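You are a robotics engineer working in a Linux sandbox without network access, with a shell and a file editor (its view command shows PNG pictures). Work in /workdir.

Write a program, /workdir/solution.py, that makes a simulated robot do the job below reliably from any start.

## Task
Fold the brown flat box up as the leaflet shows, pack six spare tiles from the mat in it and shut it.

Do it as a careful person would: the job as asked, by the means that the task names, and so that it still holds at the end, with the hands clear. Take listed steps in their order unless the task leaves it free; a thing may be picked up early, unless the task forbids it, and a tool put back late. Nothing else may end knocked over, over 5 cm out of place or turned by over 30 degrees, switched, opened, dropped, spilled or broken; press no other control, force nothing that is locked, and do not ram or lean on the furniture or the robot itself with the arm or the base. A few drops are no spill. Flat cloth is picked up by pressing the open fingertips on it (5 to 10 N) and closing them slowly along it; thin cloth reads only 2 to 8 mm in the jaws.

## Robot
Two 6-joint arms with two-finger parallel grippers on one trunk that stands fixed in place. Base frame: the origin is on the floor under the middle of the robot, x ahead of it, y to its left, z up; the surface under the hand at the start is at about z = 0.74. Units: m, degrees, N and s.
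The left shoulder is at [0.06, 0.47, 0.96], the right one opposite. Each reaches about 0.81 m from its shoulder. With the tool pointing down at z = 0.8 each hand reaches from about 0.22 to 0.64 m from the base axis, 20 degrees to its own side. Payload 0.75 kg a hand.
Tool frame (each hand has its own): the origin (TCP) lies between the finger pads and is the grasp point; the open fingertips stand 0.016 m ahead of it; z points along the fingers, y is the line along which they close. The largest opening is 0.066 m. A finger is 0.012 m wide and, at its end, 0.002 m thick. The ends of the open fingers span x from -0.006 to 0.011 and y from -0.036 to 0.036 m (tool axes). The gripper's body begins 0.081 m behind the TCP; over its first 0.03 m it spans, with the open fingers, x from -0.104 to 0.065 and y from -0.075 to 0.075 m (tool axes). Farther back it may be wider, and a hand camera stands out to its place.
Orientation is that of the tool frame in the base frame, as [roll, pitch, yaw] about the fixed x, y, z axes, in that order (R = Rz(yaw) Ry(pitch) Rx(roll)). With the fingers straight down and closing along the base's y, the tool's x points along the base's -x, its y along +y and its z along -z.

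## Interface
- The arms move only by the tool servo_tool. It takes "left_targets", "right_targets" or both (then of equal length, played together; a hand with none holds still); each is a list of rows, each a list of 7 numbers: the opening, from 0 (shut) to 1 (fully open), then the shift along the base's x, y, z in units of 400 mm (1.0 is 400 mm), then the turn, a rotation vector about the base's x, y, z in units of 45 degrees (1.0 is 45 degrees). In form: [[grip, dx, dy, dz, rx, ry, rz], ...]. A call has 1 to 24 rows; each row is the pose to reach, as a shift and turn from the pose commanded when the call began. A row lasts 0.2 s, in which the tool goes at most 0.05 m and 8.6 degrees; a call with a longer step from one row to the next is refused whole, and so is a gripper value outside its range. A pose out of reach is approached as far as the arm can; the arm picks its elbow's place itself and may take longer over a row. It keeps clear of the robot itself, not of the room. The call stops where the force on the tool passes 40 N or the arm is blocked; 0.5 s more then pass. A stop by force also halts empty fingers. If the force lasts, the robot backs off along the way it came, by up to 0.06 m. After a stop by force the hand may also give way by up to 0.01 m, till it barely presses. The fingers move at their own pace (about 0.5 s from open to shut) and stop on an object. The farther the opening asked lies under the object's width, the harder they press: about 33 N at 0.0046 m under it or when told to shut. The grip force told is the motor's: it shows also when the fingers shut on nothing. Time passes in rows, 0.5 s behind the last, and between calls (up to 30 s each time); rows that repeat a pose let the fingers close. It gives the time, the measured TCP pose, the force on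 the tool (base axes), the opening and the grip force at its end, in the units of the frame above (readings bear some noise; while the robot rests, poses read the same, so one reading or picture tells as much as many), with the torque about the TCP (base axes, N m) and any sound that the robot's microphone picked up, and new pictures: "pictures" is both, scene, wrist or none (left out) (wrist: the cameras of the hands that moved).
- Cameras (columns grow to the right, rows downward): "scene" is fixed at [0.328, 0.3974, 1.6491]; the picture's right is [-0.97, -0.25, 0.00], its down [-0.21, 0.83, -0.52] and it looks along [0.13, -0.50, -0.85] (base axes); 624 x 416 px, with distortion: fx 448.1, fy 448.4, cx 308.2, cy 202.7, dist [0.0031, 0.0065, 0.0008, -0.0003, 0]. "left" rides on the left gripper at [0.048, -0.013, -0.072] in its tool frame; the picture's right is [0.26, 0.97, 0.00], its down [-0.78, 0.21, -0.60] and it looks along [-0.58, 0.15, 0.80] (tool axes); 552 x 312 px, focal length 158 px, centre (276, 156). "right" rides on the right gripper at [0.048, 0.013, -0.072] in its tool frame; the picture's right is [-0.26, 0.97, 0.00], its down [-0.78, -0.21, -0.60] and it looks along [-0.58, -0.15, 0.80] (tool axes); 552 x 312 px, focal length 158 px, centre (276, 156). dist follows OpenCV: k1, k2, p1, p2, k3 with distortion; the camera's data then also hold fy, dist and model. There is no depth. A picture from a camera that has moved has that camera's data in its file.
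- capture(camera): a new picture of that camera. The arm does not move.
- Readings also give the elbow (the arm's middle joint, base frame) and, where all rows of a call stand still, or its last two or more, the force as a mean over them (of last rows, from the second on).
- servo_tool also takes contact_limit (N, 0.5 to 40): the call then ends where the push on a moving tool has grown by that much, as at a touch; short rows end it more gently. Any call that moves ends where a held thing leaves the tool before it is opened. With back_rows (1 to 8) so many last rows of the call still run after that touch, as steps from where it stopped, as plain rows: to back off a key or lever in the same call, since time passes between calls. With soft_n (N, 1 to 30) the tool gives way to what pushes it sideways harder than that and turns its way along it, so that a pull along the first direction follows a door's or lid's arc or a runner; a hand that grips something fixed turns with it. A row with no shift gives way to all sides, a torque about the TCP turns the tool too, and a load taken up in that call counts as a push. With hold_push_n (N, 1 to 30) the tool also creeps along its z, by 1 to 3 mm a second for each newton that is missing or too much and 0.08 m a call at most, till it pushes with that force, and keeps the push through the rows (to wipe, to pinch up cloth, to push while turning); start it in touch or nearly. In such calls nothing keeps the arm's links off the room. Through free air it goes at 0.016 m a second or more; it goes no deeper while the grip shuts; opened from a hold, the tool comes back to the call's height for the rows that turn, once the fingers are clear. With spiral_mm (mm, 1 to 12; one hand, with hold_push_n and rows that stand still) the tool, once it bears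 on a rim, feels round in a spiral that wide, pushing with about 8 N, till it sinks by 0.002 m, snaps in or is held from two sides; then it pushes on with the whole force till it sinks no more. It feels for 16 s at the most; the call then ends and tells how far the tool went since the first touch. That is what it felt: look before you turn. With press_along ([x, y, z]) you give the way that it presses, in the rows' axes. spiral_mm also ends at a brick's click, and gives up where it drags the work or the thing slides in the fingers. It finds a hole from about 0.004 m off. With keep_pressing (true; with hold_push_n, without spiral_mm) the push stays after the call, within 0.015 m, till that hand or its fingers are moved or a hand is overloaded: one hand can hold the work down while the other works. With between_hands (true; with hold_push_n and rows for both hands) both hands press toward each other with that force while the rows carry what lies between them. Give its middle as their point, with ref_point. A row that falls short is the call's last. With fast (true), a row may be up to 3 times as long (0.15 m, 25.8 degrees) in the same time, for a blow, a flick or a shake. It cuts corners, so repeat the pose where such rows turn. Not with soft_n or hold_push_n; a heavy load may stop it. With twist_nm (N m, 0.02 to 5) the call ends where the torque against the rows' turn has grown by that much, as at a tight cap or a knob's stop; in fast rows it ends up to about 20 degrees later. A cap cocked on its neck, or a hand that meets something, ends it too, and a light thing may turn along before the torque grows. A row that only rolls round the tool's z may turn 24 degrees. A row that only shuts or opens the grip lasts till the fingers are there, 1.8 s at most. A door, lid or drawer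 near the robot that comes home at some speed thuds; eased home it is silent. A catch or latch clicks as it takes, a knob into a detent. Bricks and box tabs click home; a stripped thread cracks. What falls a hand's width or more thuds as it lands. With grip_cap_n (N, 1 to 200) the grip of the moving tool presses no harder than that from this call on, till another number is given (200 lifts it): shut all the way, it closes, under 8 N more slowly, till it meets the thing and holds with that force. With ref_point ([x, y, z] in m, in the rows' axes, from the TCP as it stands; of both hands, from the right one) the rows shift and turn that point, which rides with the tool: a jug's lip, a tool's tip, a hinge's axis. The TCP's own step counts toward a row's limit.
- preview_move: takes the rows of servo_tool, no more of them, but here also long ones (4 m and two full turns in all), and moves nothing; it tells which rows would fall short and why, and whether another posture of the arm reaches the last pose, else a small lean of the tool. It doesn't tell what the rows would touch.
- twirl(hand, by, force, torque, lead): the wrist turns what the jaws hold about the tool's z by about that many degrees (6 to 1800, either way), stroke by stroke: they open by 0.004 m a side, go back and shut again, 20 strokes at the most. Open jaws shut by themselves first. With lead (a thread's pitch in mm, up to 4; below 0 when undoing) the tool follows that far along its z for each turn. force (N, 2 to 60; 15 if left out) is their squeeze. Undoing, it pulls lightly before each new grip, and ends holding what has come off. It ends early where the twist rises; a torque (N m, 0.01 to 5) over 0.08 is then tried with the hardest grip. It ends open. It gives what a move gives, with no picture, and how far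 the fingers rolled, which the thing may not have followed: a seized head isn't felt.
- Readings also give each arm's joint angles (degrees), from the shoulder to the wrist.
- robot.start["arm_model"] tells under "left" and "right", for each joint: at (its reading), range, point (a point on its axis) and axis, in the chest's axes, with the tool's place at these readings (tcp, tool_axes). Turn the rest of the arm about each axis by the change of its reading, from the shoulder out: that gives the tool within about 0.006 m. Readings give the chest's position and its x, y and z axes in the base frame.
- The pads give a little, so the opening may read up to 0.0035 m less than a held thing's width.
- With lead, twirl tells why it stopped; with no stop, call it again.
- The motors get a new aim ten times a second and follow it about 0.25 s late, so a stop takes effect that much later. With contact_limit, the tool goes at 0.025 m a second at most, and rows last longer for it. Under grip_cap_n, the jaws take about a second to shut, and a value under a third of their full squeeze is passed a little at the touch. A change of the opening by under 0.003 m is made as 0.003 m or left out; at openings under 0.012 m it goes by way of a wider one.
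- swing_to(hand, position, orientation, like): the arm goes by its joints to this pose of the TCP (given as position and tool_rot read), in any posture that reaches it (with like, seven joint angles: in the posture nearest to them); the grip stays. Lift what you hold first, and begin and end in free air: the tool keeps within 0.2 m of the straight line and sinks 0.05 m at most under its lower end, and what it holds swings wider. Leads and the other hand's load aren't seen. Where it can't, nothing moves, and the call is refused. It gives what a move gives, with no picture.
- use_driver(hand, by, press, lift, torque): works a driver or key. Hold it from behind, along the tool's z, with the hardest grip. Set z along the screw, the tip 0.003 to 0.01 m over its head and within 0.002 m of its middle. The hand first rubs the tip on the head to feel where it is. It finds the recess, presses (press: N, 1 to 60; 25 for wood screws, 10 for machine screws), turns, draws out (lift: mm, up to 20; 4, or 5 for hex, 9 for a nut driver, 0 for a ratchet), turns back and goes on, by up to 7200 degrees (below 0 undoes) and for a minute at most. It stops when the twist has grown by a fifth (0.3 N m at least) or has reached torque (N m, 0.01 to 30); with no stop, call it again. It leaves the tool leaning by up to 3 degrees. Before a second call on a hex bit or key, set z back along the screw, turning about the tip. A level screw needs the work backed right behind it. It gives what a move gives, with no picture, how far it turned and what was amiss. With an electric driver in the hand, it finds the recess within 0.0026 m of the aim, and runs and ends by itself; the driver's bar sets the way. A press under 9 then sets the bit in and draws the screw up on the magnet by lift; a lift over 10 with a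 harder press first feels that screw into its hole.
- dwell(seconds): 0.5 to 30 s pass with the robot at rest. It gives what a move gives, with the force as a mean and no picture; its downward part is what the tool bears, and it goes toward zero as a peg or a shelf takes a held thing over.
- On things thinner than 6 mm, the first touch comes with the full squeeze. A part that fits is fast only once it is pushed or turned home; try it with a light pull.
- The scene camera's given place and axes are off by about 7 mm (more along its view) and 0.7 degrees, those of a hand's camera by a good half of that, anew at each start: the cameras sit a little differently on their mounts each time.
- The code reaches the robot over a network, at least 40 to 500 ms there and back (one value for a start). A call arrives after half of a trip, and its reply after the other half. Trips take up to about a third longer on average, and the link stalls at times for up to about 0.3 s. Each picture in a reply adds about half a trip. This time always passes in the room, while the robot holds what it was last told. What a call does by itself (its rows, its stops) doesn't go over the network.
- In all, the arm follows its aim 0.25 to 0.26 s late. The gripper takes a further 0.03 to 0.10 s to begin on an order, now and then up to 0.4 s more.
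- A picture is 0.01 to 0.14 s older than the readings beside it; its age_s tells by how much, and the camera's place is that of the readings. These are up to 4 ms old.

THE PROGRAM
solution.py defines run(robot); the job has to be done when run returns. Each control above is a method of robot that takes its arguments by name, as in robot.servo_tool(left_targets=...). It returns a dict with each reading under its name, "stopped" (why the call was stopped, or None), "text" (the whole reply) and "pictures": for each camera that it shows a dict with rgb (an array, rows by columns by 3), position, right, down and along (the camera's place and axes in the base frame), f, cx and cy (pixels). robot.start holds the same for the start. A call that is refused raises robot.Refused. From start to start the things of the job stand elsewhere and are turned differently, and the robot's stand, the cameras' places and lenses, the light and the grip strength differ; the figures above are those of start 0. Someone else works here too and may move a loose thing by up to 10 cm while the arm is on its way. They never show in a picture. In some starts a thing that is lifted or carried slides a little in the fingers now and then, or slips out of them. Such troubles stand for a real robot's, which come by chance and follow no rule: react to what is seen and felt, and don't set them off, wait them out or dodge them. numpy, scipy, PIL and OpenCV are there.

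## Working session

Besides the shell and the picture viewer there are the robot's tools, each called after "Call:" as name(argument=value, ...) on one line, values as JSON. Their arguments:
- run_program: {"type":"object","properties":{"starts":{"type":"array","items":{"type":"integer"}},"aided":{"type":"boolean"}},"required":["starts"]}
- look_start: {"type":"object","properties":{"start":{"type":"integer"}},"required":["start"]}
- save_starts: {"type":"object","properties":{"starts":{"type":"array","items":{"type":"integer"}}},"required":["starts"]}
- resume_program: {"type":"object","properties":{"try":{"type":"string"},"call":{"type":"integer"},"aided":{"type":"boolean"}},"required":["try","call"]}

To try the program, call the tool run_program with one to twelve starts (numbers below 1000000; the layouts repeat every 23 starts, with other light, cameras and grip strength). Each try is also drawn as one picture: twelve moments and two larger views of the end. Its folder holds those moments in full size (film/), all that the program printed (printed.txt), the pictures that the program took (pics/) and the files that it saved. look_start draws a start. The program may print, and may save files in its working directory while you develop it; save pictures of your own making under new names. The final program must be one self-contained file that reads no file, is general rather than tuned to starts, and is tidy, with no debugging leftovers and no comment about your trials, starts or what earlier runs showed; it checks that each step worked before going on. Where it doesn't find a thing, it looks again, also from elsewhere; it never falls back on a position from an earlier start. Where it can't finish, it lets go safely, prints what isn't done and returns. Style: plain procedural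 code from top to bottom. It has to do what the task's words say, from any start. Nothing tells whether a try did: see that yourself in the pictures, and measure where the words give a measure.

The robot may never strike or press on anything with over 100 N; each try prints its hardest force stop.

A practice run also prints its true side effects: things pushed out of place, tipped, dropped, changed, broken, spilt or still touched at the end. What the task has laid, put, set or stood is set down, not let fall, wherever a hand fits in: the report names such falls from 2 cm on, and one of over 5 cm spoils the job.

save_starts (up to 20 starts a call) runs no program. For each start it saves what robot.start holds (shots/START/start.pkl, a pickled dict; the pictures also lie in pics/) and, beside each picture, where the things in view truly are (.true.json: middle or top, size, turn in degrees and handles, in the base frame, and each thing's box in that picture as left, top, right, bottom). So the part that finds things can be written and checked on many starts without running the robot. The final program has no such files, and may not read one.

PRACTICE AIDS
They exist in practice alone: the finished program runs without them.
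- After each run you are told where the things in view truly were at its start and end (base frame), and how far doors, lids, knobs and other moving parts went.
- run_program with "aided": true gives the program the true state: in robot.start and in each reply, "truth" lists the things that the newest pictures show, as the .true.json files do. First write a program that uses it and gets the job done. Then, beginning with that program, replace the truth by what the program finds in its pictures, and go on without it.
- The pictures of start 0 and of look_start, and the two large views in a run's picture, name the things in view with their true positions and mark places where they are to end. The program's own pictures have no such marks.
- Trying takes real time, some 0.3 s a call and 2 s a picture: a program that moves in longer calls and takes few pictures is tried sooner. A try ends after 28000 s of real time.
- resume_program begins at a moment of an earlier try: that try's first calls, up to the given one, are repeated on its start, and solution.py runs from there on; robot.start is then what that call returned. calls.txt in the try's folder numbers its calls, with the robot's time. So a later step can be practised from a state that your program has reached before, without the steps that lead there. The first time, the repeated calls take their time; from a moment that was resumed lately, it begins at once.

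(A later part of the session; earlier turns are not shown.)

```bash
cd /workdir && cat src/b_rig.py
```

```text
# ---------------------------------------------------------------- arms
import re
from types import SimpleNamespace

HANDS = ('left', 'right')
JOINTS = [0, 1, 3, 4, 5, 6]
FULL_GAP = 66.0
TABLE = 740.0
TIP = np.array([2.8, 0, 16.0])
DOWN = np.diag([-1.0, 1, -1])
# How far the tool trails its command: per joint by friction, by the hand's weight and by chance, then a fixed offset.
TRAIL = {'left': [0.18, 1.35, 0.55, 0.17, 0.22, 0.17, 0, -0.2, -0.1, -0.7, 0, 0] + [0] * 6 + [0, 0, -5, -0.4, 0.9, 0],
         'right': [0.2, 1.05, 0.5, 0.2, 0.25, 0.3, 0, -0.3, -0.1, -0.65, 0, 0] + [0] * 6 + [0, 0, -11, 1.3, 0.9, 0]}
TRAIL_SPREAD = np.array([0.04, 0.15, 0.08, 0.05, 0.05, 0.06, 0, 0.2, 0.2, 0.2, 0.4, 0] + [0.08, 0.2, 0.25, 0.2, 0.2, 0.2] + [1.5, 1.5, 4, 0.3, 0.3, 0.3])
CHANCE = np.arange(12, 18)
PLATFORM = (180.0, 840.0)
HULL = np.array([(x * w, y * h, z) for x in (-1, 1) for y in (-1, 1) for w, h, z in ((5, 36, 16), (22, 56, -25), (22, 62, -70), (35, 75, -100), (40, 40, -190))]
                + [(-104, y, z) for y in (-25, 25) for z in (-85, -125)])
STIFFNESS = np.array([200, 220, 250, 40, 80, 12.0])


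class Unfinished(Exception):
    pass


def rotvec(R):
    return np.degrees(Rotation.from_matrix(R).as_rotvec())


def unit(v):
    v = np.asarray(v, float)
    return v / np.linalg.norm(v)


def difference(A, B):
    """Shift and turn that take pose B to pose A."""
    return np.r_[A[:3, 3] - B[:3, 3], rotvec(A[:3, :3] @ B[:3, :3].T)]


def moved(T, step):
    step = np.r_[step, 0, 0, 0]
    return frame(T[:3, 3] + step[:3], turn(step[3:6]) @ T[:3, :3])


def forward(arm, q):
    """The tool's pose, the Jacobian (per radian) and the joints' places."""
    R, t, points, axes = np.eye(3), np.zeros(3), [], []
    for point, axis, spin in zip(arm.points, arm.axes, turn(arm.axes * (q - arm.at)[:, None])):
        points.append(R @ point + t)
        axes.append(R @ axis)
        t, R = t + R @ (point - spin @ point), R @ spin
    T = frame(t, R) @ arm.tool
    points, axes = np.array(points), np.array(axes)
    return T, np.vstack([np.cross(axes, T[:3, 3] - points).T, axes.T]), points


def inverse(arm, T, q, rounds=25):
    """Joint angles near q for this pose, and by how many mm they miss it."""
    weight = np.array([1, 1, 1, 200, 200, 200.0])
    for _ in range(rounds):
        now, J, _ = forward(arm, q)
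        miss = difference(T, now) * [1, 1, 1, *np.radians(weight[3:])]
        if np.abs(miss).max() < 0.01:
            break
        J = J * weight[:, None]
        step = np.linalg.solve(J.T @ J + 10 * np.eye(6), J.T @ miss)
        q = np.clip(q + np.degrees(step * min(1, 0.5 / np.abs(step).max())), *arm.limits.T)
    return q, np.linalg.norm(miss)


def posture(arm, T):
    """Elbow-up joint angles for this pose, and by how many mm they miss it."""
    reach = T[:3, 3] - 190 * T[:3, 2] - arm.points[1]
    swing = np.degrees(np.arctan2(-np.sign(arm.points[1][1]) * reach[1], reach[0]))
    best = None
    for roll in (0, 120, -120):
        q, miss = inverse(arm, T, np.array([swing, 35, 90, 0, 55, roll]), 40)
        miss += max(0, abs(q[3]) - 120)
        if best is None or miss < best[1]:
            best = q, miss
        if miss < 0.1:
            break
    return best


def read_pose(reply, hand):
    return frame(np.array(reply[hand + '_position']) / MM, Rotation.from_euler('xyz', reply[hand + '_tool_rot'], degrees=True).as_matrix())


def take_reply(rig, reply):
    rig.reply = reply
    rig.clicks += str(reply.get('heard')).count('click')
    for hand, arm in rig.arms.items():
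        arm.read = read_pose(reply, hand)
        q = inverse(arm, arm.read, np.array(reply[hand + '_joint angles'])[JOINTS], 3)[0]
        change = q - getattr(arm, 'q', q)
        arm.q, arm.change, arm.gap = q, change, reply[hand + '_finger_gap'] / MM
        arm.force = np.array(reply[hand + '_force'])
        kept = np.exp(-np.linalg.norm(change * [1, 1, 1, 1, 1, 0.5]) / 25)
        drift(rig.state, rig.cov, SLOT[hand, 'play'], kept, PLAY)
        drift(arm.trail, arm.trail_cov, CHANCE, kept, TRAIL_SPREAD[CHANCE])


def true_joints(rig, hand, state=None):
    state = rig.state if state is None else state
    return rig.arms[hand].q + state[SLOT[hand, 'joints']] + state[SLOT[hand, 'play']]


def true_pose(rig, hand, state=None):
    return forward(rig.arms[hand], true_joints(rig, hand, state))[0]


# ---------------------------------------------------------------- what is known about the box and the robot's errors
FOLDS = NAMES[1:]
UNKNOWN = 30.0
PLAY = np.array([0.12, 0.15, 0.15, 0.3, 0.35, 0.3])
SLOT = {'box': np.arange(6), 'folds': 6 + np.arange(len(FOLDS))}
for _key in [(_h, _k) for _h in HANDS for _k in ('joints', 'play', 'mount')] + [('scene', 'mount')]:
    SLOT[_key] = max(_v.max() for _v in SLOT.values()) + 1 + np.arange(6)
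SLOT.update({_n: 6 + _i for _i, _n in enumerate(FOLDS)})


def drift(state, cov, slot, kept, spread):
    state[slot] *= kept
    cov[slot] *= kept
    cov[:, slot] *= kept
    cov[slot, slot] += (1 - kept ** 2) * np.square(spread)


def believe(rig, name, value, spread):
    drift(rig.state, rig.cov, SLOT[name], 0.0, spread)
    rig.state[SLOT[name]] = value


def unsure(rig, name):
    """Whether a panel's angle, or that of one that carries it, is too loosely known to look for its lines."""
    return name != 'base' and (rig.cov[SLOT[name], SLOT[name]] >= UNKNOWN ** 2 - 1 or unsure(rig, PANELS[name][0]))


def doubt(rig, name, spread):
    rig.cov[SLOT[name], SLOT[name]] += np.square(spread)


def box_pose(rig, state=None):
    b = (rig.state if state is None else state)[SLOT['box']]
    return frame(b[:3], turn([b[3], b[4], 0]) @ turn([0, 0, b[5]]))


def fold_angles(rig):
    return dict(zip(FOLDS, rig.state[SLOT['folds']]))


def set_up(robot):
    start = robot.start
    size = SLOT['scene', 'mount'][-1] + 1
    rig = SimpleNamespace(robot=robot, arms={}, state=np.zeros(size), cov=np.zeros((size, size)), mounts={}, carrying=False, clicks=0, packed=[], shapes=[{}])
    chest = frame(np.array(start['chest position']) / MM, Rotation.from_matrix(np.array(start['chest axes']).T).as_matrix())
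    for hand in HANDS:
        model = start['arm_model'][hand]
        axes = np.array(model['axis'])[JOINTS] @ chest[:3, :3].T
        rig.arms[hand] = SimpleNamespace(
            at=np.array(model['at'])[JOINTS], limits=np.array(model['range'])[JOINTS],
            points=apply(chest, np.array(model['point'])[JOINTS] / MM), axes=axes / np.linalg.norm(axes, axis=1)[:, None],
            tool=chest @ frame(np.array(model['tcp']) / MM, Rotation.from_matrix(np.array(model['tool_axes']).T).as_matrix()),
            command=read_pose(start, hand), grip=min(FULL_GAP, start[hand + '_finger_gap'] / MM), lag=np.zeros(6), view=None,
            trail=np.array(TRAIL[hand], float), trail_cov=np.diag(TRAIL_SPREAD ** 2))
        believe(rig, (hand, 'joints'), 0, [0.6, 0.6, 0.6, 2, 2, 2.5])
        believe(rig, (hand, 'play'), 0, PLAY)
        believe(rig, (hand, 'mount'), 0, [3.5, 3.5, 3.5, 0.3, 0.3, 0.3])
        rig.mounts[hand] = np.linalg.inv(read_pose(start, hand)) @ camera_frame(start['pictures'][hand])
    rig.mounts['scene'] = camera_frame(start['pictures']['scene'])
    believe(rig, ('scene', 'mount'), 0, [7, 7, 12, 0.6, 0.6, 0.6])
    believe(rig, 'folds', 0, 0.01)
    believe(rig, 'box', [*WORK[:2], TABLE, 0, 0, 0], 0.01)
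    take_reply(rig, start)
    for arm in rig.arms.values():
        arm.aim = arm.q
    return rig


def camera_pose(rig, camera, state=None):
    state = rig.state if state is None else state
    mount = moved(rig.mounts[camera], state[SLOT[camera, 'mount']])
    return mount if camera == 'scene' else true_pose(rig, camera, state) @ mount


def update(rig, H, x, spread):
    """Take in that H @ state has turned out to be off by x, with this remaining covariance."""
    before = H @ rig.cov @ H.T + 1e-9 * np.eye(len(H))
    gain = np.linalg.solve(before, H @ rig.cov).T
    rig.state += gain @ x
    rig.cov -= gain @ (before - spread) @ gain.T
    rig.cov = (rig.cov + rig.cov.T) / 2


def finger_outline(gap):
    """Points on the outline of the fingers' ends as a hand camera sees them, and the outline's way there."""
    back = np.linspace(2, 26, 9)[:, None]
    edges = [([7.54, gap / 2 + 2.66, 16.2] + back * [0.21, 0.4, -1], [0.21, 0.4, -1]),
             ([-1.91, gap / 2, 16.2] + back * [-0.35, 0.09, -1], [0.35, -0.09, 1]),
             (np.linspace([0, gap / 2, 16.2], [5.5, gap / 2, 16.2], 4), [1, 0, 0])]
    points = np.vstack([p for p, _ in edges])
    ways = np.vstack([np.tile(w, (len(p), 1)) for p, w in edges])
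    return np.vstack([points, points * [1, -1, 1]]), np.vstack([ways, ways * [-1, 1, -1]])


def sample(image, pixels):
    grid = pixels.astype(np.float32).reshape(len(pixels), -1, 2)
    return cv2.remap(image, grid, None, cv2.INTER_LINEAR).reshape(pixels.shape[:-1] + image.shape[2:])


def see_fingers(rig, hand, picture):
    """Finds how the hand camera sits, from the outline of the open fingers."""
    slot = SLOT[hand, 'mount']
    points, ways = finger_outline(rig.arms[hand].gap)
    pixels = lambda x, p=points: project(picture, apply(np.linalg.inv(moved(rig.mounts[hand], rig.state[slot] + x)), p))
    along = pixels(0, points + ways) - pixels(0)
    inward = along[:, ::-1] * [-1, 1] / np.linalg.norm(along, axis=1)[:, None]
    grey = cv2.GaussianBlur(picture['rgb'].astype(np.float32).mean(2), (0, 0), 0.7)
    soft = cv2.GaussianBlur(np.log(grey + 10), (0, 0), 1.3)
    shifts = np.stack(np.meshgrid(np.arange(-25, 26), np.arange(-25, 26)), -1).reshape(-1, 1, 2)
    guesses = [pixels(np.r_[rig.mounts[hand][:3, 2] * d, 0, 0, 0]) + shifts for d in range(-12, 13, 3)]
    values = [np.minimum(sample(soft, g - 2 * inward) - sample(soft, g + 2 * inward), 0.7).mean(1) for g in guesses]
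    level, shift = np.unravel_index(np.argmax(values), np.shape(values))
    if values[level][shift] < 0.3:
        return False
    guess, x = guesses[level][shift], np.zeros(6)
    prior = np.linalg.inv(rig.cov[np.ix_(slot, slot)])
    offsets = np.arange(-5, 5.1, 0.25)
    for first in (True, False, False):
        slope = -np.gradient(sample(grey, guess[:, None] + inward[:, None] * offsets[:, None]), axis=1)
        peak = np.maximum(slope - 0.5 * slope.max(1, keepdims=True), 0)
        edge = guess + inward * ((peak * offsets).sum(1) / (peak.sum(1) + 1e-9))[:, None]
        clear = slope.max(1) > 3
        for k in range(6):
            miss = ((edge - pixels(x)) * inward).sum(1)
            J = np.array([((pixels(x + 0.01 * e) - pixels(x)) * inward).sum(1) / 0.01 for e in np.eye(6)]).T
            weight = clear / 0.4 ** 2 / (1 if first and k == 0 else 1 + (miss / 0.5) ** 2)
            spread = np.linalg.inv(prior + (J.T * weight) @ J)
            x = x + spread @ ((J.T * weight) @ miss - prior @ x)
        guess = pixels(x)
    if (clear & (np.abs(miss) < 0.6)).mean() < 0.7:
        return False
    update(rig, np.eye(len(rig.state))[slot], x, spread)
    return True


def see_box(rig, camera, picture, least=0.5):
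    """Fits the box's pose and fold angles to a picture. Returns how much of the picture that explains, or None if it does not suit."""
    seen_from = lambda state: np.linalg.inv(box_pose(rig, state)) @ camera_pose(rig, camera, state)
    eye = seen_from(rig.state)
    panels = [name for name in NAMES if not unsure(rig, name)]
    loose = [name for name in panels[1:] if rig.cov[SLOT[name], SLOT[name]] > 0.05]
    H = np.zeros((6 + len(loose), len(rig.state)))
    own = [SLOT[camera, part] for part in (('mount',) if camera == 'scene' else ('joints', 'play', 'mount'))]
    for k in np.concatenate([SLOT['box']] + own):
        H[:6, k] = difference(seen_from(rig.state + 0.01 * np.eye(len(rig.state))[k]), eye) / 0.01
    for row, name in enumerate(loose):
        H[6 + row, SLOT[name]] = 1
    angles = fold_angles(rig)

    def model(x):
        return np.linalg.inv(moved(eye, x[:6])), {**angles, **{name: angles[name] + d for name, d in zip(loose, x[6:])}}

    if 'prepared' not in picture:
        picture['prepared'] = prepare(picture)
    fit = fit_lines(picture, picture['prepared'], model, panels, H @ rig.cov @ H.T + 1e-6 * np.eye(len(H)))
    rig.fit = fit and (fit['used'], fit['quality'])  #dev
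    if fit is None or fit['used'] < 12 or fit['quality'] < least:
        return None
    update(rig, H, fit['x'], fit['spread'])
    return fit['used'] * (fit['quality'] - 0.3)


def best_of(rig, guesses, pictures):
    """Tries each guess, a dict of what to believe, on the pictures and keeps the one that explains most.
    Returns all that suit, as (merit, state, covariance)."""
    before, trials = (rig.state, rig.cov), []
    for guess in guesses:
        rig.state, rig.cov = before[0].copy(), before[1].copy()
        for name, belief in guess.items():
            believe(rig, name, *belief)
        merit = sum(see_box(rig, camera, picture) or 0 for camera, picture in pictures.items())
        if merit:
            trials.append((merit, rig.state, rig.cov))
        DEBUG.append((merit, rig.state, rig.fit))  #dev
    _, rig.state, rig.cov = max(trials, key=lambda trial: trial[0], default=(0, *before))
    return trials


def from_above(rig, camera, picture, image, xs, ys, height):
    """The image laid on a level grid: rows go along x, columns along y."""
    X, Y = np.meshgrid(xs, ys, indexing='ij')
    local = apply(np.linalg.inv(camera_pose(rig, camera)), np.dstack([X, Y, np.full(X.shape, TABLE + height)]))
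    pixels = np.where(local[..., 2:] > 20, np.clip(project(picture, local), -9, 9999), -9)
    return cv2.remap(image, pixels.astype(np.float32), None, cv2.INTER_LINEAR)


def detail(values, valid, fine, coarse):
    blur = lambda sigma: cv2.GaussianBlur(values * valid, (0, 0), sigma) / (cv2.GaussianBlur(valid, (0, 0), sigma) + 1e-6)
    return (blur(fine) - blur(coarse)) * valid


def likely_spots(rig, camera, picture, middle, reach, yaws, step=2.5, count=3):
    """Where the box may be, as (x, y, yaw): its shape and lines are matched to the picture laid on the table."""
    half = int(340 / step)
    xs, ys = (c + step * np.arange(-int(reach / step) - half, int(reach / step) + half + 1) for c in middle)
    top = from_above(rig, camera, picture, prepare(picture), xs, ys, THICK)
    valid = (top[..., 3] > 0.99).astype(np.float32)
    warm = np.clip(detail(top[..., 0] - top[..., 2], valid, 1, 7) / 0.05, -1, 1)
    dark = np.clip(-detail(top[..., :3].mean(2), valid, 0.8, 2.5) / 0.025, -1, 1)
    eye, scores = camera_pose(rig, camera)[:3, 3] - [*middle, TABLE + THICK], []
    for yaw in yaws:
        shape, lines = np.zeros((2, 2 * half + 1, 2 * half + 1), np.float32)
        for name, T in panel_frames(fold_angles(rig)).items():
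            corners = apply(frame(axes=turn([0, 0, yaw])) @ T, np.pad(PANELS[name][3], ((0, 0), (0, 1))))
            shadow = eye[:2] + (corners - eye)[:, :2] * eye[2] / (eye[2] - corners[:, 2:])
            outline = np.rint(shadow[:, ::-1] / step + half).astype(np.int32)
            cv2.fillPoly(shape, [outline], 1)
            cv2.polylines(lines, [outline], True, 1)
        everywhere = np.ones_like(shape)
        scores.append(cv2.matchTemplate(warm, detail(shape, everywhere, 1, 7), cv2.TM_CCORR)
                      + 3 * cv2.matchTemplate(dark, detail(lines, everywhere, 1.2, 3.5), cv2.TM_CCORR))
    scores, spots = np.array(scores), []
    for _ in range(count):
        k, i, j = np.unravel_index(scores.argmax(), scores.shape)
        spots.append((xs[i + half], ys[j + half], yaws[k]))
        scores[np.abs((yaws - yaws[k] + 180) % 360 - 180) < 8, max(0, i - 6):i + 7, max(0, j - 6):j + 7] = -np.inf
    return spots


def look(rig, camera):
    return rig.robot.capture(camera=camera)['pictures'][camera]


# ---------------------------------------------------------------- motion
def send(rig, rows, **options):
    """Plays rows of (commanded pose, opening in mm) for one or both hands."""
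    count, first = len(next(iter(rows.values()))), 0
    while first < count:
        targets = {}
        for hand, steps in rows.items():
            arm, part = rig.arms[hand], steps[first:first + 22]
            targets[hand + '_targets'] = [[float(np.clip(gap / FULL_GAP, 0, 1)), *(difference(T, arm.command) / [400, 400, 400, 45, 45, 45]).tolist()]
                                          for T, gap in part]
            arm.command, arm.grip = part[-1]
        reply = rig.robot.servo_tool(**targets, **options)
        take_reply(rig, reply)
        if reply['stopped'] and 'left the tool' in reply['stopped'] and not rig.carrying:
            rows = {hand: rows.get(hand, [(arm.command, arm.grip)] * count) for hand, arm in rig.arms.items()}
            first += max(1, int(re.search(r'row (\d+)', reply['stopped']).group(1)) - 1) if first < count - 1 else 0
            for arm in rig.arms.values():
                arm.command = arm.read
        elif reply['stopped'] or 'out of reach' in reply['text']:
            for hand, arm in rig.arms.items():
                if hand in rows or reply['stopped']:
                    arm.command, arm.aim = arm.read, arm.q
                    drift(arm.trail, arm.trail_cov, np.arange(18, 24), 0.0, [8, 8, 8, 1.5, 1.5, 1.5])
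            raise Unfinished('a move was cut short: %s' % (reply['stopped'] or 'out of reach'))
        else:
            first += 22


def trail_terms(arm, q):
    T, J, points = forward(arm, q)
    weight = (np.cross(apply(T, (0, 0, -110)) - points, (0, 0, -0.01)) * J[3:].T).sum(1)
    J[:3] = np.radians(J[:3])
    offset = np.eye(6)
    offset[3:, 3:] = T[:3, :3]
    return T, np.hstack([J * arm.lag, J * weight, J, offset])


def bent(T, J, force, at):
    """How far the command has to lie beyond the tool for it to push with this force at this point of it."""
    torque = np.degrees(J[:3]).T @ force + J[3:].T @ np.cross(T[:3, :3] @ at, force)
    return J @ np.degrees(torque * MM / STIFFNESS)


def learn_trail(arm):
    """After a move through free air: learns from how far the tool came to rest off its command."""
    T, H = trail_terms(arm, arm.q)
    J = H[:, CHANCE]
    noise = 0.05 + np.where(arm.change * arm.lag > 0.1, 0, 0.25 * arm.trail[:6])
    gain = np.linalg.solve(H @ arm.trail_cov @ H.T + (J * noise ** 2) @ J.T + 0.01 * np.eye(6), H @ arm.trail_cov).T
    arm.trail = arm.trail + gain @ (difference(arm.command, T) - H @ arm.trail)
    arm.trail_cov = arm.trail_cov - gain @ H @ arm.trail_cov + np.diag(np.isin(np.arange(24), CHANCE) * 0.04 ** 2)
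    arm.aim = arm.q


def play(rig, paths, rest=0, push={}, **options):
    """Plays rows of (motor angles to reach, opening), commanding ahead by each joint's friction and sag."""
    rows = {}
    for hand, path in paths.items():
        arm = rig.arms[hand]
        rows[hand] = []
        for q, gap in path:
            arm.lag = np.clip(arm.lag + (q - arm.aim) / 0.08, -1, 1)
            arm.aim = q
            T, H = trail_terms(arm, q)
            ahead = H @ arm.trail
            if hand in push:
                force, at = push[hand]
                give = bent(T, H[:, CHANCE], unit(force), at)
                parts = unit(force) @ H[:3, CHANCE] * arm.trail[:6]
                ahead += give * (np.linalg.norm(force) + (np.abs(parts).sum() - parts @ arm.lag) / (give[:3] @ unit(force)))
            rows[hand].append((moved(T, ahead), gap))
    count = len(rows[hand])
    fine = {hand: [] for hand in rows}
    for k in range(count):
        last = {hand: fine[hand][-1] if k else (rig.arms[hand].command, rig.arms[hand].grip) for hand in rows}
        steps = {hand: difference(rows[hand][k][0], last[hand][0]) for hand in rows}
        parts = int(max(np.ceil(max(np.linalg.norm(d[:3]) / (7 if push else 45), np.linalg.norm(d[3:]) / 8, 1)) for d in steps.values()))
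        for hand in rows:
            fine[hand] += [(moved(last[hand][0], steps[hand] * (j + 1) / parts), rows[hand][k][1]) for j in range(parts)]
    send(rig, {hand: steps + steps[-1:] * rest for hand, steps in fine.items()}, **options)


def joint_error(rig, hand):
    return true_joints(rig, hand) - rig.arms[hand].q


def aimed_pose(rig, hand):
    return forward(rig.arms[hand], rig.arms[hand].aim + joint_error(rig, hand))[0]


def glide(rig, keys, pace=(15, 5), **options):
    """Moves the hands on straight lines through keys: for each hand a list of (true pose, opening or None)."""
    now = {hand: (aimed_pose(rig, hand), rig.arms[hand].grip, rig.arms[hand].aim + joint_error(rig, hand)) for hand in keys}
    paths = {hand: [] for hand in keys}
    for k in range(len(next(iter(keys.values())))):
        steps = {hand: difference(keys[hand][k][0], now[hand][0]) for hand in keys}
        count = int(max(np.ceil(max(np.linalg.norm(d[:3]) / pace[0], np.linalg.norm(d[3:]) / pace[1], 1)) for d in steps.values()))
        for hand in keys:
            (T, gap, q), (goal, new_gap) = now[hand], keys[hand][k]
            new_gap = gap if new_gap is None else new_gap
            for j in range(1, count + 1):
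                q, miss = inverse(rig.arms[hand], moved(T, steps[hand] * j / count), q)
                if miss > 8:
                    raise Unfinished('the %s hand cannot reach the work' % hand)
                paths[hand].append((q - joint_error(rig, hand), gap + (new_gap - gap) * j / count))
            now[hand] = goal, new_gap, q
    play(rig, paths, **options)


def go(rig, hand, T, gap=None, **options):
    glide(rig, {hand: [(T, gap)]}, **options)


def settle(rig, hand, T, within=1.2, rounds=2):
    """In free air: corrects the command till the tool is truly at this pose."""
    arm = rig.arms[hand]
    for _ in range(rounds):
        learn_trail(arm)
        miss = difference(T, true_pose(rig, hand))
        if np.linalg.norm(miss[:3]) < within and np.linalg.norm(miss[3:]) < 0.6 * within:
            break
        go(rig, hand, T)


def strain(arm, poses, q=None):
    """How ill a path suits the arm: 0 is easy, 1 is barely possible."""
    q, miss = posture(arm, poses[0]) if q is None else inverse(arm, poses[0], q)
    worst = miss
    for A, B in zip(poses[:1] + poses, poses):
        step = difference(B, A)
        count = int(max(np.linalg.norm(step[:3]) / 40, np.linalg.norm(step[3:]) / 10)) + 1
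        for k in range(1, count + 1):
            if worst > 3:
                return worst
            T = moved(A, step * k / count)
            new, miss = inverse(arm, T, q)
            hull = apply(T, HULL)
            miss = max(miss, 1 + np.minimum(PLATFORM[0] - hull[:, 0], PLATFORM[1] - hull[:, 2]).max() / 15)
            room = np.minimum(new - arm.limits[:, 0], arm.limits[:, 1] - new)
            whirl = np.abs(new - q)[3:].max() / max(np.linalg.norm(step[3:]) / count, np.linalg.norm(step[:3]) / count / 4, 1)
            worst, q = max(worst, miss, (6 / (room + 0.1)).max(), whirl / 5), new
    return worst


# ---------------------------------------------------------------- ways through free air
FINGER = np.array([2, 12, 24, 38, 54, 72.0])
BODY = np.array([(0, y, -100, 28) for y in (-52, -25, 0, 25, 52)] + [(-45, 0, -105, 28), (-78, 0, -105, 28), (48, 0, -85, 22), (0, 0, -145, 42), (0, 0, -190, 42)])
DETOURS = ((0, 0), (0, 45), (45, 0), (45, 55), (0, 110), (80, 120), (40, 190))
LEAFLET_X = 640.0
ROOM = 22.0


def arm_balls(arm, q, gap):
    """Balls that cover the hand and the forearm: rows of x, y, z and radius."""
    T, _, points = forward(arm, q)
    fingers = [np.c_[2.8 - 0.07 * FINGER, side * (gap / 2 + 0.5 + 0.23 * np.minimum(FINGER, 45)), 16 - FINGER, 4.5 + 0.28 * FINGER] for side in (-1, 1)]
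    hand = np.vstack(fingers + [BODY])
    forearm = np.linspace(apply(T, [0, 0, -190]), points[2], 5)[1:]
    return np.vstack([np.c_[apply(T, hand[:, :3]), hand[:, 3]], np.c_[forearm, [45] * 4]])


def crowding(rig, hand, path, gap):
    """How much a path of joint angles comes too near the box, the table and what stands on it, the platform or the other arm."""
    if not len(path):
        return 0.0
    balls = np.array([arm_balls(rig.arms[hand], q, gap) for q in path])
    p, other = balls[..., :3], HANDS[hand == 'left']
    apart = [p[..., 2] - TABLE - 22, np.maximum(p[..., 0] - PLATFORM[0] + 20, p[..., 2] - PLATFORM[1] + 10), np.maximum(LEAFLET_X + ROOM - p[..., 0], p[..., 2] - 1100)]
    for ball in arm_balls(rig.arms[other], true_joints(rig, other), rig.arms[other].gap):
        apart.append(np.linalg.norm(p - ball[:3], axis=-1) - ball[3])
    for name, T in panel_frames(fold_angles(rig)).items():
        local, corners = apply(np.linalg.inv(box_pose(rig) @ T), p), np.array(PANELS[name][3], float)
        ways = np.roll(corners, -1, 0) - corners
        outward = ways[:, ::-1] * (1, -1) / np.linalg.norm(ways, axis=1)[:, None]
        beside = (local[..., :2] @ outward.T - (corners * outward).sum(1)).max(-1)
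        apart.append(np.hypot(np.maximum(beside, 0), local[..., 2]))
    return float((np.maximum(0, ROOM - (np.min(apart, 0) - balls[..., 3]).min(1)) ** 2).sum())


def by_joints(a, b):
    return np.linspace(a, b, int(np.ceil(np.abs((b - a) / [4, 4, 4, 6, 6, 7]).max())) + 1)[1:]


def detours(rig, hand, q, gap):
    """Straight ways out from a posture, back along the tool and up: each as (cost, joint angles on the way)."""
    arm = rig.arms[hand]
    T, ways = forward(arm, q)[0], []
    for back, rise in DETOURS:
        path, miss, corners = [q], 0, np.cumsum([[0, 0, 0], -back * T[:3, 2], [0, 0, rise]], 0)
        for a, b in zip(corners, corners[1:]):
            for shift in np.linspace(a, b, int(np.ceil(np.linalg.norm(b - a) / 18)) + 1)[1:]:
                new, off = inverse(arm, moved(T, shift), path[-1])
                miss = max(miss, off, np.abs(new - path[-1]).max() / 5)
                path.append(new)
        if miss < 4:
            ways.append((len(path) + 0.2 * crowding(rig, hand, path[1:], gap), path))
    return ways


def travel(rig, hand, T, gap=None):
    """Goes to a pose by the shortest way that keeps clear of things."""
    arm, error = rig.arms[hand], joint_error(rig, hand)
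    gap = arm.grip if gap is None else gap
    if np.abs(difference(T, aimed_pose(rig, hand))).max() < 6:
        return go(rig, hand, T, gap) if gap != arm.grip else None
    goal, miss = posture(arm, T)
    if miss > 8:
        raise Unfinished('the %s hand cannot reach the work' % hand)
    ins = detours(rig, hand, goal, gap)
    plans = [(a + b + len(by_joints(out[-1], into[-1])), out, into) for a, out in detours(rig, hand, arm.aim + error, arm.gap) for b, into in ins]
    best = (np.inf,)
    for cost, out, into in sorted(plans, key=lambda plan: plan[0]):
        if cost < best[0]:
            middle = by_joints(out[-1], into[-1])
            cost += 0.2 * crowding(rig, hand, middle[:-1], gap)
            best = min(best, (cost, [(q, arm.grip) for q in out[1:]] + [(q, gap) for q in (*middle, *into[-2::-1], goal)]), key=lambda plan: plan[0])
    play(rig, {hand: [(q - error, opening) for q, opening in best[1]]})
    settle(rig, hand, T)
```

```bash
cd /workdir && cat src/a_vis.py src/f_run.py src/dev.py
```

```text
import cv2
import numpy as np
from scipy.ndimage import gaussian_filter1d
from scipy.spatial.transform import Rotation

MM = 0.001
THICK = 3.0


def turn(vector):
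    return Rotation.from_rotvec(np.radians(vector)).as_matrix()


def frame(place=(0, 0, 0), axes=None):
    T = np.eye(4)
    T[:3, 3] = place
    if axes is not None:
        T[:3, :3] = axes
    return T


def apply(T, points):
    return np.asarray(points) @ T[:3, :3].T + T[:3, 3]


def mirrored(half):
    return half + [(-x, y) for x, y in half[::-1]]


# name: parent, hinge point, hinge axis, outline (mm, on the flat blank)
PANELS = {
    'base': (None, None, None, mirrored([(101.5, -74), (101.5, 74)])),
    'front': ('base', (0, -74), (-1, 0), mirrored([(101.5, -117.2), (101.5, -74)])),
    'rim': ('front', (0, -117.2), (-1, 0), mirrored([(97.5, -124), (97.5, -117.2)])),
    'inner': ('rim', (0, -124), (-1, 0), mirrored([(95.5, -165), (97.5, -124)])),
    'back': ('base', (0, 74), (1, 0), mirrored([(101.5, 74), (101.5, 117.3)])),
    'lid': ('back', (0, 117.3), (1, 0), mirrored([(96.9, 117.3), (96.9, 255.3)])),
    'tuck': ('lid', (0, 255.3), (1, 0), mirrored([(93, 255.3), (81, 289.5)])),
}
for _s, _n in ((1, 'R'), (-1, 'L')):
    for _k, _p, _at, _ax, _o in (
            ('side', 'base', (101.5, 0), (0, -_s), [(101.5, -70.7), (145, -70.7), (145, 70.7), (101.5, 70.7)]),
            ('fear', 'side' + _n, (124, -70.7), (-1, 0), [(104.7, -125), (133, -125), (142, -107), (142, -70.7), (104.7, -70.7)]),
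            ('bear', 'side' + _n, (124, 70.7), (1, 0), [(105, 70.7), (143.5, 70.7), (143.5, 101), (133, 120.5), (105, 120.5)]),
            ('wing', 'lid', (96.9, 186), (0, -_s), [(96.9, 123), (105, 126.5), (115, 137), (124.5, 152), (130, 163), (130, 235), (96.9, 249)])):
        PANELS[_k + _n] = (_p, (_s * _at[0], _at[1]), _ax, [(_s * x, y) for x, y in _o][::_s])
NAMES = list(PANELS)


def panel_frames(angles):
    """Each panel's frame in the box frame (mm; origin on the table under the middle of the base)."""
    out = {}
    for name, (parent, at, axis, _) in PANELS.items():
        if parent is None:
            out[name] = frame((0, 0, THICK / 2))
        else:
            R = turn(np.array([*axis, 0.0]) * angles.get(name, 0.0))
            out[name] = out[parent] @ frame(np.array([*at, 0]) - R @ [*at, 0], R)
    return out


def on_hinge(name, point):
    parent, at, axis, outline = PANELS[name]
    if parent is None:
        return False
    along = np.array(outline) @ axis
    off = (np.array(outline) - at) @ (axis[1], -axis[0])
    span = along[np.abs(off) < 0.1]
    return abs((point - at) @ (axis[1], -axis[0])) < 0.1 and span.min() <= point @ axis <= span.max()


def build_pieces(length=14.0):
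    rows = []
    for index, (name, (parent, at, axis, outline)) in enumerate(PANELS.items()):
        corners = np.array(outline, float)
        for a, b in zip(corners, np.roll(corners, -1, 0)):
            size = np.linalg.norm(b - a)
            count = int(round(size / length))
            for k in range(count):
                middle = a + (b - a) * (k + 0.5) / count
                if any(on_hinge(c, middle) for c in PANELS if PANELS[c][0] == name):
                    continue
                way = (b - a) / size
                rows.append([index, on_hinge(name, middle), *middle, *way, 0.4 * size / count])
    return np.array(rows)


PIECES = build_pieces()


def project(picture, local):
    """Pixels of points given in the camera's frame."""
    depth = np.maximum(local[..., 2], 1e-3)
    x, y = local[..., 0] / depth, local[..., 1] / depth
    if picture.get('dist') is not None:
        k1, k2, p1, p2, k3 = picture['dist']
        r = np.minimum(x * x + y * y, 2.0)
        s = 1 + k1 * r + k2 * r * r + k3 * r ** 3
        x, y = x * s + 2 * p1 * x * y + p2 * (r + 2 * x * x), y * s + p1 * (r + 2 * y * y) + 2 * p2 * x * y
    return np.stack([picture['cx'] + picture['f'] * x, picture['cy'] + picture.get('fy', picture['f']) * y], -1) - 0.5


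def camera_frame(picture):
    axes = Rotation.from_matrix(np.c_[picture['right'], picture['down'], picture['along']]).as_matrix()
    return frame(np.array(picture['position']) / MM, axes)


def clear_of_robot(picture):
    """Where the picture shows something other than the black robot."""
    soft = cv2.GaussianBlur(picture['rgb'].astype(np.float32), (0, 0), 1.2) + 3
    grey, warmth = soft.mean(2), np.log(soft[..., 0] / soft[..., 2])
    dark = (grey < 0.45 * np.percentile(grey, 85)) & (warmth < min(np.median(warmth[grey < np.percentile(grey, 12)]), 0.45) + 0.2)
    block = np.ones((7, 7), np.uint8)
    return cv2.dilate(cv2.morphologyEx(dark.astype(np.uint8), cv2.MORPH_OPEN, block), block) == 0


def redness(picture):
    """About 0.45 on tiles, -0.3 on the mat and 0 elsewhere; then where the picture is clear of the robot."""
    L = np.log(cv2.GaussianBlur(picture['rgb'].astype(np.float32), (0, 0), 0.8) + 12)
    red, clear = L[..., 0] - 1.5 * L[..., 1] + 0.5 * L[..., 2], clear_of_robot(picture)
    return np.dstack([red - np.median(red[clear]), clear]).astype(np.float32)


def prepare(picture):
    """Log colours, then where neither the robot nor a tile is in the way."""
    red = redness(picture)
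    tiles = cv2.morphologyEx((red[..., 0] > 0.25).astype(np.uint8), cv2.MORPH_OPEN, np.ones((3, 3), np.uint8))
    return np.dstack([np.log(picture['rgb'] + 10.0), red[..., 1] * (cv2.dilate(tiles, np.ones((7, 7), np.uint8)) == 0)]).astype(np.float32)


def hidden(points, eye, frames):
    """Which points (box frame) lie behind a panel as seen from the eye."""
    out = np.zeros(len(points), bool)
    for name, T in frames.items():
        back = np.linalg.inv(T)
        p, e = apply(back, points), apply(back, eye)
        crossing = (p[:, 2] * e[2] < 0) & (np.abs(p[:, 2]) > 2.2)
        hit = p[:, :2] + (e[:2] - p[:, :2]) * (p[:, 2] / np.where(crossing, p[:, 2] - e[2], 1))[:, None]
        corners = np.array(PANELS[name][3], float)
        ways = np.roll(corners, -1, 0) - corners
        ways /= np.linalg.norm(ways, axis=1)[:, None]
        inside = ways[:, 0] * (hit[:, None, 1] - corners[:, 1]) - ways[:, 1] * (hit[:, None, 0] - corners[:, 0])
        out |= crossing & (inside > -2).all(1)
    return out


def piece_places(frames):
    """Each piece's middle, its way and its panel's normal in the box frame."""
    T = np.array([frames[n] for n in NAMES])[PIECES[:, 0].astype(int)]
    return np.einsum('nij,nj->ni', T[:, :3, :2], PIECES[:, 2:4]) + T[:, :3, 3], np.einsum('nij,nj->ni', T[:, :3, :2], PIECES[:, 4:6]), T[:, :3, 2]


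def line_evidence(picture, image, view, angles, panels, reach):
    """For each visible piece of a crease or edge: how much the picture looks like it, at offsets across it."""
    frames = panel_frames(angles)
    eye = np.linalg.inv(view)[:3, 3]
    index, crease, flat = PIECES[:, 0].astype(int), PIECES[:, 1] > 0, np.pad(PIECES[:, 2:4], ((0, 0), (0, 1)))
    middle, way, up = piece_places(frames)
    outward = np.cross(way, up)
    sight = eye - middle
    distance = np.linalg.norm(sight, axis=1)
    sight /= distance[:, None]
    facing = np.sign((sight * up).sum(1))
    pixels = lambda p: project(picture, apply(view, p))
    centre = pixels(middle)
    along = pixels(middle + way) - centre
    across = along[:, ::-1] * (1, -1) / np.maximum(np.linalg.norm(along, axis=1), 1e-9)[:, None]
    spread = ((pixels(middle + outward) - centre) * across).sum(1)
    across *= np.where(spread < 0, -1, 1)[:, None]
    spread = np.abs(spread)
    rim = np.abs(((pixels(middle + up) - centre) * across).sum(1)) * THICK * ((sight * outward).sum(1) > 0)
    band = ~crease & (rim > 0.8)
    flat[:, 2] = np.where(band, 0, facing * THICK / 2)
    middle = middle + up * flat[:, 2:]
    centre = pixels(middle)
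    depth = apply(view, middle)[:, 2]
    height, width = image.shape[:2]
    keep = ((depth > 15) & (centre[:, 0] > 3) & (centre[:, 0] < width - 4) & (centre[:, 1] > 3) & (centre[:, 1] < height - 4)
            & ~hidden(middle, eye, {name: frames[name] for name in panels}) & np.isin(NAMES, panels)[index] & (band | (spread > 0.25)))
    step = np.maximum(0.5, 0.5 * picture['f'] / np.maximum(depth, 15))
    half = int(reach / 0.5) + 12
    offsets = np.arange(-half, half + 1)
    grid = (centre[keep, None, None] + along[keep, None, None] * (PIECES[keep, 6, None] * np.linspace(-1, 1, 9))[:, None, :, None]
            + across[keep, None, None] * (step[keep, None] * offsets)[:, :, None, None]).astype(np.float32)
    if not keep.any():
        return None
    strips = cv2.remap(image, grid.reshape(len(grid), -1, 2), None, cv2.INTER_LINEAR).reshape(len(grid), -1, 9, 4)
    bent = np.array([abs(angles.get(n, 0)) > 12 for n in NAMES])[index]
    scores = []
    for samples, is_crease, is_bent, is_band, px, wide, thick in zip(strips, crease[keep], bent[keep], band[keep], step[keep], spread[keep], rim[keep]):
        strip, grain = samples.mean(1), samples[..., :3].mean(2).std(1)
        grey = strip[:, :3].mean(1)
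        sigma = max(0.9 / px, 1.0)
        score = np.linalg.norm(gaussian_filter1d(strip[:, :3], sigma, axis=0, order=1), axis=1) * sigma / 0.08
        if is_crease:
            sigma = max(1.9 * wide, 1.0) / px
            score = np.maximum(gaussian_filter1d(grey, sigma, order=2, truncate=6) * sigma ** 2 / 0.02, is_bent * 0.6 * score)
        elif is_band:
            sigma = max(0.5 * thick, 0.8) / px
            score = gaussian_filter1d(grey - 1.5 * grain, sigma, order=2, truncate=6) * sigma ** 2 / 0.1
        seen = cv2.erode(strip[:, 3:], np.ones((2 * int(2 * sigma) + 1, 1), np.uint8))[:, 0] > 0.99
        score = np.maximum(score, 0)
        scores.append(np.where(seen, score / np.sqrt(1 + score ** 2), np.nan))
    return dict(index=index[keep], flat=flat[keep], centre=centre[keep], across=across[keep], step=step[keep],
                score=np.array(scores), offsets=offsets, crease=crease[keep], band=band[keep])


def piece_offsets(picture, view, angles, found):
    frames = panel_frames(angles)
    T = np.array([view @ frames[n] for n in NAMES])[found['index']]
    local = np.einsum('nij,nj->ni', T[:, :3, :3], found['flat']) + T[:, :3, 3]
    return ((project(picture, local) - found['centre']) * found['across']).sum(1) / found['step']


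def fit_lines(picture, image, model, panels, covariance, reach=24.0):
    """The parameters (prior: zero mean, this covariance) at which model(parameters) = (view, angles) suits the picture best."""
    count = len(covariance)
    prior = np.linalg.inv(covariance)
    x = np.zeros(count)
    rng = np.random.default_rng(0)
    for stage, span in enumerate((reach, min(reach, 10.0), 4.0)):
        found = line_evidence(picture, image, *model(x), panels, span)
        if found is None:
            return None
        steps = 0.02 * np.sqrt(np.diag(covariance))
        J = np.array([piece_offsets(picture, *model(x + e), found) / e.sum() for e in np.diag(steps)]).T
        offsets, seen = found['offsets'], ~np.isnan(found['score'])
        score = np.where(seen, found['score'], 0.15)
        rows = np.arange(len(J))
        tries = np.zeros((1, count))
        for blur in ((7, 5, 3, 2), (4, 2.5, 1.5), (1.5, 1))[stage]:
            smooth = gaussian_filter1d(score, blur, axis=1, mode='constant', cval=0.15)
            smooth = smooth - gaussian_filter1d(score, 3 * blur + 4, axis=1, mode='constant', cval=0.15) * 0.7
            local = np.linalg.inv(prior + J.T @ J / len(J) * count / (2.0 * blur) ** 2)
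            if stage == 0 and len(tries) == 1:
                tries = rng.multivariate_normal(-x, 1.5 * covariance, 4000)
            for _ in range(3):
                tries = np.vstack([tries, tries[rng.integers(len(tries), size=1200)]
                                   + rng.multivariate_normal(np.zeros(count), local, 1200) * rng.uniform(0.2, 1, (1200, 1))])
                at = np.clip(np.rint(tries @ J.T).astype(int) - offsets[0], 0, len(offsets) - 1)
                value = smooth[rows, at].sum(1) - 0.12 * np.einsum('ni,ij,nj->n', tries + x, prior, tries + x)
                tries = tries[np.argsort(-value)[:40 if stage == 0 else 12]]
        dx = tries[0]
        if stage == 2:
            for width in (3, 2.5, 2, 2):
                belief = np.where(seen, score, 0) ** 4 * np.exp(-0.5 * ((offsets - (J @ dx)[:, None]) / width) ** 2)
                mass = belief.sum(1)
                peak = (belief * offsets).sum(1) / (mass + 1e-9)
                weight = mass / (mass + 0.15) / 1.5 ** 2
                information = (J.T * weight) @ J
                dx = np.linalg.solve(prior + information, (J.T * weight) @ peak - prior @ x)
        x = x + dx
    at = np.clip(np.rint(J @ dx).astype(int) - offsets[0], 0, len(offsets) - 1)
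    usable = seen[rows, at]
    return dict(x=x, information=information, spread=np.linalg.inv(prior + information), used=int(usable.sum()),
                quality=float(score[rows, at][usable].mean()) if usable.any() else 0.0, found=found, hit=np.where(usable, score[rows, at], np.nan),
                residual=(peak - J @ dx), weight=weight)


# ---------------------------------------------------------------- the job
def get_ready(rig):
    """Learns how the hand cameras sit and finds the blank."""
    for hand, arm in rig.arms.items():
        for x in (370, 440, 300):
            if arm.view is None:
                travel(rig, hand, frame([x, 260 if hand == 'left' else -300, 960], DOWN), FULL_GAP)
                picture = look(rig, hand)
                if see_fingers(rig, hand, picture):
                    arm.view = {key: picture[key] for key in ('f', 'cx', 'cy')}, cv2.erode(clear_of_robot(picture).astype(np.uint8), np.ones((7, 7)), borderValue=0)
        if arm.view is None:
            raise Unfinished('the %s camera does not show its fingers' % hand)
        park(rig, hand)
    find_box(rig, 300, 180)


def first_side(rig):
    if not angle_of(rig, 'sideR'):
        drag_box(rig, turning_spot(rig))
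    crease_flap(rig, ['sideR'], 43.5, 82, 5)


def crease_at(rig, spot, *flap):
    move_box(rig, spot)
    crease_flap(rig, *flap)


def ears_of(rig, side, x):
    move_box(rig, WORK)
    crease_ears(rig, side, x)


LID_WORK = (368, -195, 216)
STEPS = [('finding the blank', get_ready),
         ('raising the right side', first_side),
         ('raising the left side', crease_at, WORK, ['sideL'], 43.5, 82, 5),
         ('folding the right ears in', ears_of, 'R', -75),
         ('folding the left ears in', ears_of, 'L', 45),
         ('creasing the top of the front wall', crease_at, WORK, HOOK, 47.8, 38, 13),
         ('raising the front wall', raise_front),
         ('creasing the rim', curl_hook),
         ('rolling the front wall over', fold_front),
         ('seating the tabs', seat_tabs),
         ('raising the right wing', crease_at, LID_WORK, ['wingR'], 33.1, 45, 8),
         ('raising the left wing', crease_at, LID_WORK, ['wingL'], 33.1, 45, 8),
         ('raising the tuck flap', crease_at, LID_WORK, ['tuck'], 34.2, 68, 5, 18),
         ('packing the tiles', pack_tiles),
         ('shutting the lid', shut_lid)]


def stand_clear(rig):
    """Lets go, setting down a tile that is still in the jaws, and parks the hands, the higher one first."""
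    for hand, arm in sorted(rig.arms.items(), key=lambda item: -item[1].read[2, 3]):
        if rig.carrying and arm.grip == 0 and abs(arm.gap - TILE[0]) < 5:
            go(rig, hand, moved(true_pose(rig, hand), [0, 0, TABLE + 8 - fingertip(rig, hand)[2]]), pace=(6, 4))
        go(rig, hand, true_pose(rig, hand), min(FULL_GAP, arm.gap + 14), rest=3)
    rig.carrying = False
    for hand, arm in sorted(rig.arms.items(), key=lambda item: -item[1].read[2, 3]):
        park(rig, hand)


def attempt(rig, step, *arguments, tries=5):
    """Does a step; after a mishap, takes the hands away, looks for the box anew and begins it again. Returns what was amiss."""
    for count in range(tries):
        try:
            if count:
                stand_clear(rig)
            if count and step not in (get_ready, stand_clear):
                find_box(rig, 150, 60)
            return step(rig, *arguments)
        except (Unfinished, rig.robot.Refused) as mishap:
            amiss = str(mishap)
            print('MISHAP', rig.robot.n, amiss)  #dev
    return amiss


def run(robot):
    rig = set_up(robot)
    for index, (_, step, *arguments) in enumerate(STEPS):
        amiss = attempt(rig, step, *arguments)
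        if amiss:
            print('Not done: %s (%s).' % (', '.join(name for name, *_ in STEPS[index:]), amiss))
            break
    attempt(rig, stand_clear)


# ---- dev
import pickle
np.set_printoptions(precision=1,suppress=True,linewidth=170)
LOG=[]; RESUME=None
import builtins; say=builtins.print; OUT=[]
def print(*a):
    if not OUT: OUT.append(open('log.txt','w') if LOG or RUNNING else __import__('sys').stdout)
    say(*a,file=OUT[0],flush=True)
    if str(a[0]).startswith(('FAILED','UNFIN')): say(*a)
RUNNING=[]
SHORT={'right side':'sideR','left side':'sideL','right front ear':'fearR','left front ear':'fearL','right back ear':'bearR','left back ear':'bearL','front wall':'front','wall top':'rim','inner wall':'inner','back wall':'back','lid':'lid','lid flap':'tuck','right lid wing':'wingR','left lid wing':'wingL'}
def truth(rig):
    T={t['name'].replace('brown flat box','').strip():t for t in rig.reply.get('truth',[])}
    return T.get(''),{SHORT.get(k,k):t['now'] for k,t in T.items() if 'now' in t}
def cheat(rig,s=2):
    b,a=truth(rig)
    believe(rig,'box',[b['centre'][0]*1000,b['centre'][1]*1000,740,0,0,b['yaw']],[s,s,.2,.03,.03,s/3])
def tipof(rig,h,s=0):
    return apply(np.linalg.inv(box_pose(rig))@true_pose(rig,h),TIP+[0,s*rig.arms[h].gap/2,0])
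def show(rig,h,tag=''):
    b,a=truth(rig); r=rig.reply
    print(rig.robot.n,tag,'F',rig.arms[h].force@box_pose(rig)[:3,:3],'gap %.1f/%.0f'%(rig.arms[h].gap,r[h+'_grasp_force']),'tips',tipof(rig,h,1),tipof(rig,h,-1),
          ' '.join('%s=%.0f'%(k,v) for k,v in a.items() if abs(v)>.6),
          ('box',(np.array(b['centre'])*1000-rig.state[:3]).round().tolist(),round((b['yaw']-rig.state[5]+180)%360-180),b['tilt']) if b else '')
class Spy:
    def __init__(s,robot): s.r=robot; s.start=robot.start; s.n=0; s.Refused=robot.Refused; s.rig=None
    def __getattr__(s,name):
        def f(**k):
            r=getattr(s.r,name)(**k); s.n+=1
            ex=[l for l in r['text'].split('\n') if not l.startswith(('left_','right_','chest','t:','left joints','right joints','stops so'))]
            if ex and name!='capture': print('  call',s.n,' | '.join(ex)[:260])
            g=s.rig
            LOG.append(dict(n=s.n,name=name,k=k,r=r,state=g.state.copy(),cov=g.cov.astype(np.float32) if r.get('pictures') else None,arms={h:dict(command=a.command,aim=a.aim,lag=a.lag,trail=a.trail.copy(),grip=a.grip) for h,a in g.arms.items()}))
            return r
        return f
DEBUG=[]; FIX=False; _best_of=best_of
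def best_of(rig,guesses,pictures):
    del DEBUG[:]; before=rig.state.copy(),rig.cov.copy(); ok=_best_of(rig,guesses,pictures)
    if rig.robot is None or not LOG: return ok
    e=LOG[-1]; rig.reply={**rig.reply,'truth':e['r'].get('truth',[])}; b,a=truth(rig); top=max(DEBUG,key=lambda d:d[0])
    e.update(after=rig.state.copy(),fit=top[2],truth=(b,a),guesses=guesses); bad=[]
    if not ok: print('   NOFIT',rig.robot.n,top[2])
    for k,v in a.items():
        if k in HOOK and (not all(h in a for h in HOOK) or abs(a['rim']+a['inner']-bend_of(rig,HOOK))<10): continue
        if k in SLOT and abs(v-rig.state[SLOT[k]])>8 and rig.cov[SLOT[k],SLOT[k]]>.05 and not unsure(rig,k) and ok:
            print('   FIX',rig.robot.n,k,round(v),round(rig.state[SLOT[k]]))
            if FIX: believe(rig,k,v,3)
    if ok and b and 'box' not in guesses[0] and (np.linalg.norm(np.array(b['centre'][:2])*1000-rig.state[:2])>22 or abs((b['yaw']-rig.state[5]+180)%360-180)>6):
        print('   FIX box',rig.robot.n,np.array(b['centre'][:2])*1000-rig.state[:2],(b['yaw']-rig.state[5]+180)%360-180,top[2])
    return ok
def steps(rig,a=0,b=99):
    for i,(name,step,*args) in list(enumerate(STEPS))[a:b]:
        mark(rig,'STEP %d %s t%.0f'%(i,name,rig.reply['t'])); amiss=attempt(rig,step,*args,tries=TRIES)
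        if amiss: print('FAILED',name,amiss); break
    mark(rig,'t%.0f'%rig.reply['t']); attempt(rig,stand_clear)
TRIES=3
def run(robot):
    spy=Spy(robot); RUNNING.append(1)
    if RESUME:
        import glob
        rig=pickle.load(open(glob.glob('/workdir/runs/%s*/mark%d.pkl'%RESUME)[0],'rb')); rig.robot=spy; spy.n=RESUME[1]; rig.__dict__.setdefault('shapes',[{}])
    else: rig=set_up(spy)
    spy.rig=rig
    try: experiment(rig)
    except Unfinished as e: print('UNFINISHED',e)
    finally:
        for e in LOG:
            for p in e['r'].get('pictures',{}).values(): p.pop('prepared',None)
        mark(rig,'end'); pickle.dump((robot.start,LOG,rig.state,rig.cov),open('log.pkl','wb'))
def lean(azim,tilt,roll=0): return turn([0,0,azim])@turn([0,-tilt,0])@DOWN@turn([0,0,roll])
def pose(point,z,y,at=TIP):
    z=unit(z); y=unit(np.asarray(y,float)-z*(z@y)); R=np.c_[np.cross(y,z),y,z]
    return frame(np.asarray(point,float)-R@at,R)
def hinge(rig,name):
    """frame: origin on the hinge's middle, x out along the flap when flat, z up, in the world"""
    parent,at,axis,_=PANELS[name]; out=np.array([-axis[1],axis[0],0.])
    return box_pose(rig)@panel_frames(fold_angles(rig))[parent]@frame([*at,0],np.c_[out,np.cross([0,0,1],out),[0,0,1]])
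def hp(x,z,axis,flip,gap=0,y=0):
    """hand in hinge frame; axis = angle of the hand's back from the flat flap's direction; tip at gap/2 toward the inside"""
    a=np.radians(axis); return pose([x,y,z],[-np.cos(a),0,-np.sin(a)],flip*np.array([-np.sin(a),0,np.cos(a)]),TIP+[0,flip*gap/2,0])
def mark(rig,tag=''):
    r=rig.robot; rig.robot=None; pickle.dump(rig,open('mark%d.pkl'%r.n,'wb')); rig.robot=r; tag is None or print('MARK',r.n,tag)
def note(rig,h,tag=''):
    if tag not in ('lean','shut','deep','curled','tipped','pinched','rolled','gripped','lowered'): mark(rig,None)
    b,a=truth(rig); r=rig.reply; e=fold_angles(rig)
    print(rig.robot.n,'t%.0f'%r['t'],tag,'F',(rig.arms[h].force@box_pose(rig)[:3,:3]).round().astype(int),'gap %.1f/%.0f'%(rig.arms[h].gap,r[h+'_grasp_force']),'tip',tipof(rig,h).round().astype(int),
          ' '.join('%s=%.0f(%.0f)'%(k,v,e[k]) for k,v in a.items() if k in e and (abs(v)>1.5 or abs(e[k])>3) and (abs(v-SEEN.get(k,(0,0))[0])>2 or abs(e[k]-SEEN.get(k,(0,0))[1])>2)),
          'box%s%+d t%s'%((np.array(b['centre'][:2])*1000-rig.state[:2]).round().astype(int),round((b['yaw']-rig.state[5]+180)%360-180),b['tilt']) if b else '')
    SEEN.update({k:(v,e[k]) for k,v in a.items() if k in e})
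SEEN={}
def begin(rig):
    cheat(rig)
    for k in HANDS: see_fingers(rig,k,rig.robot.start['pictures'][k])
    park(rig,'left')
def tilenote(rig,laid,slot):
    B=np.linalg.inv(box_pose(rig)); T=[apply(B,np.array(t['centre'])*1000).round().astype(int).tolist() for t in LOG[-1]['r'].get('truth',[]) if 'tile' in t['name']]
    print(rig.robot.n,'slot',slot,'seen',None if laid is None else apply(B,[*laid[:2],0])[:2].round(),'true',[t for t in T if abs(t[0])<110 and abs(t[1])<80]); mark(rig,None)
def look2(rig,cams=('scene',)):
    T={}
    for cam in cams:
        look(rig,cam); T.update({t['name']:t for t in LOG[-1]['r'].get('truth',[])})
    rig.reply={**rig.reply,'truth':list(T.values())}
```

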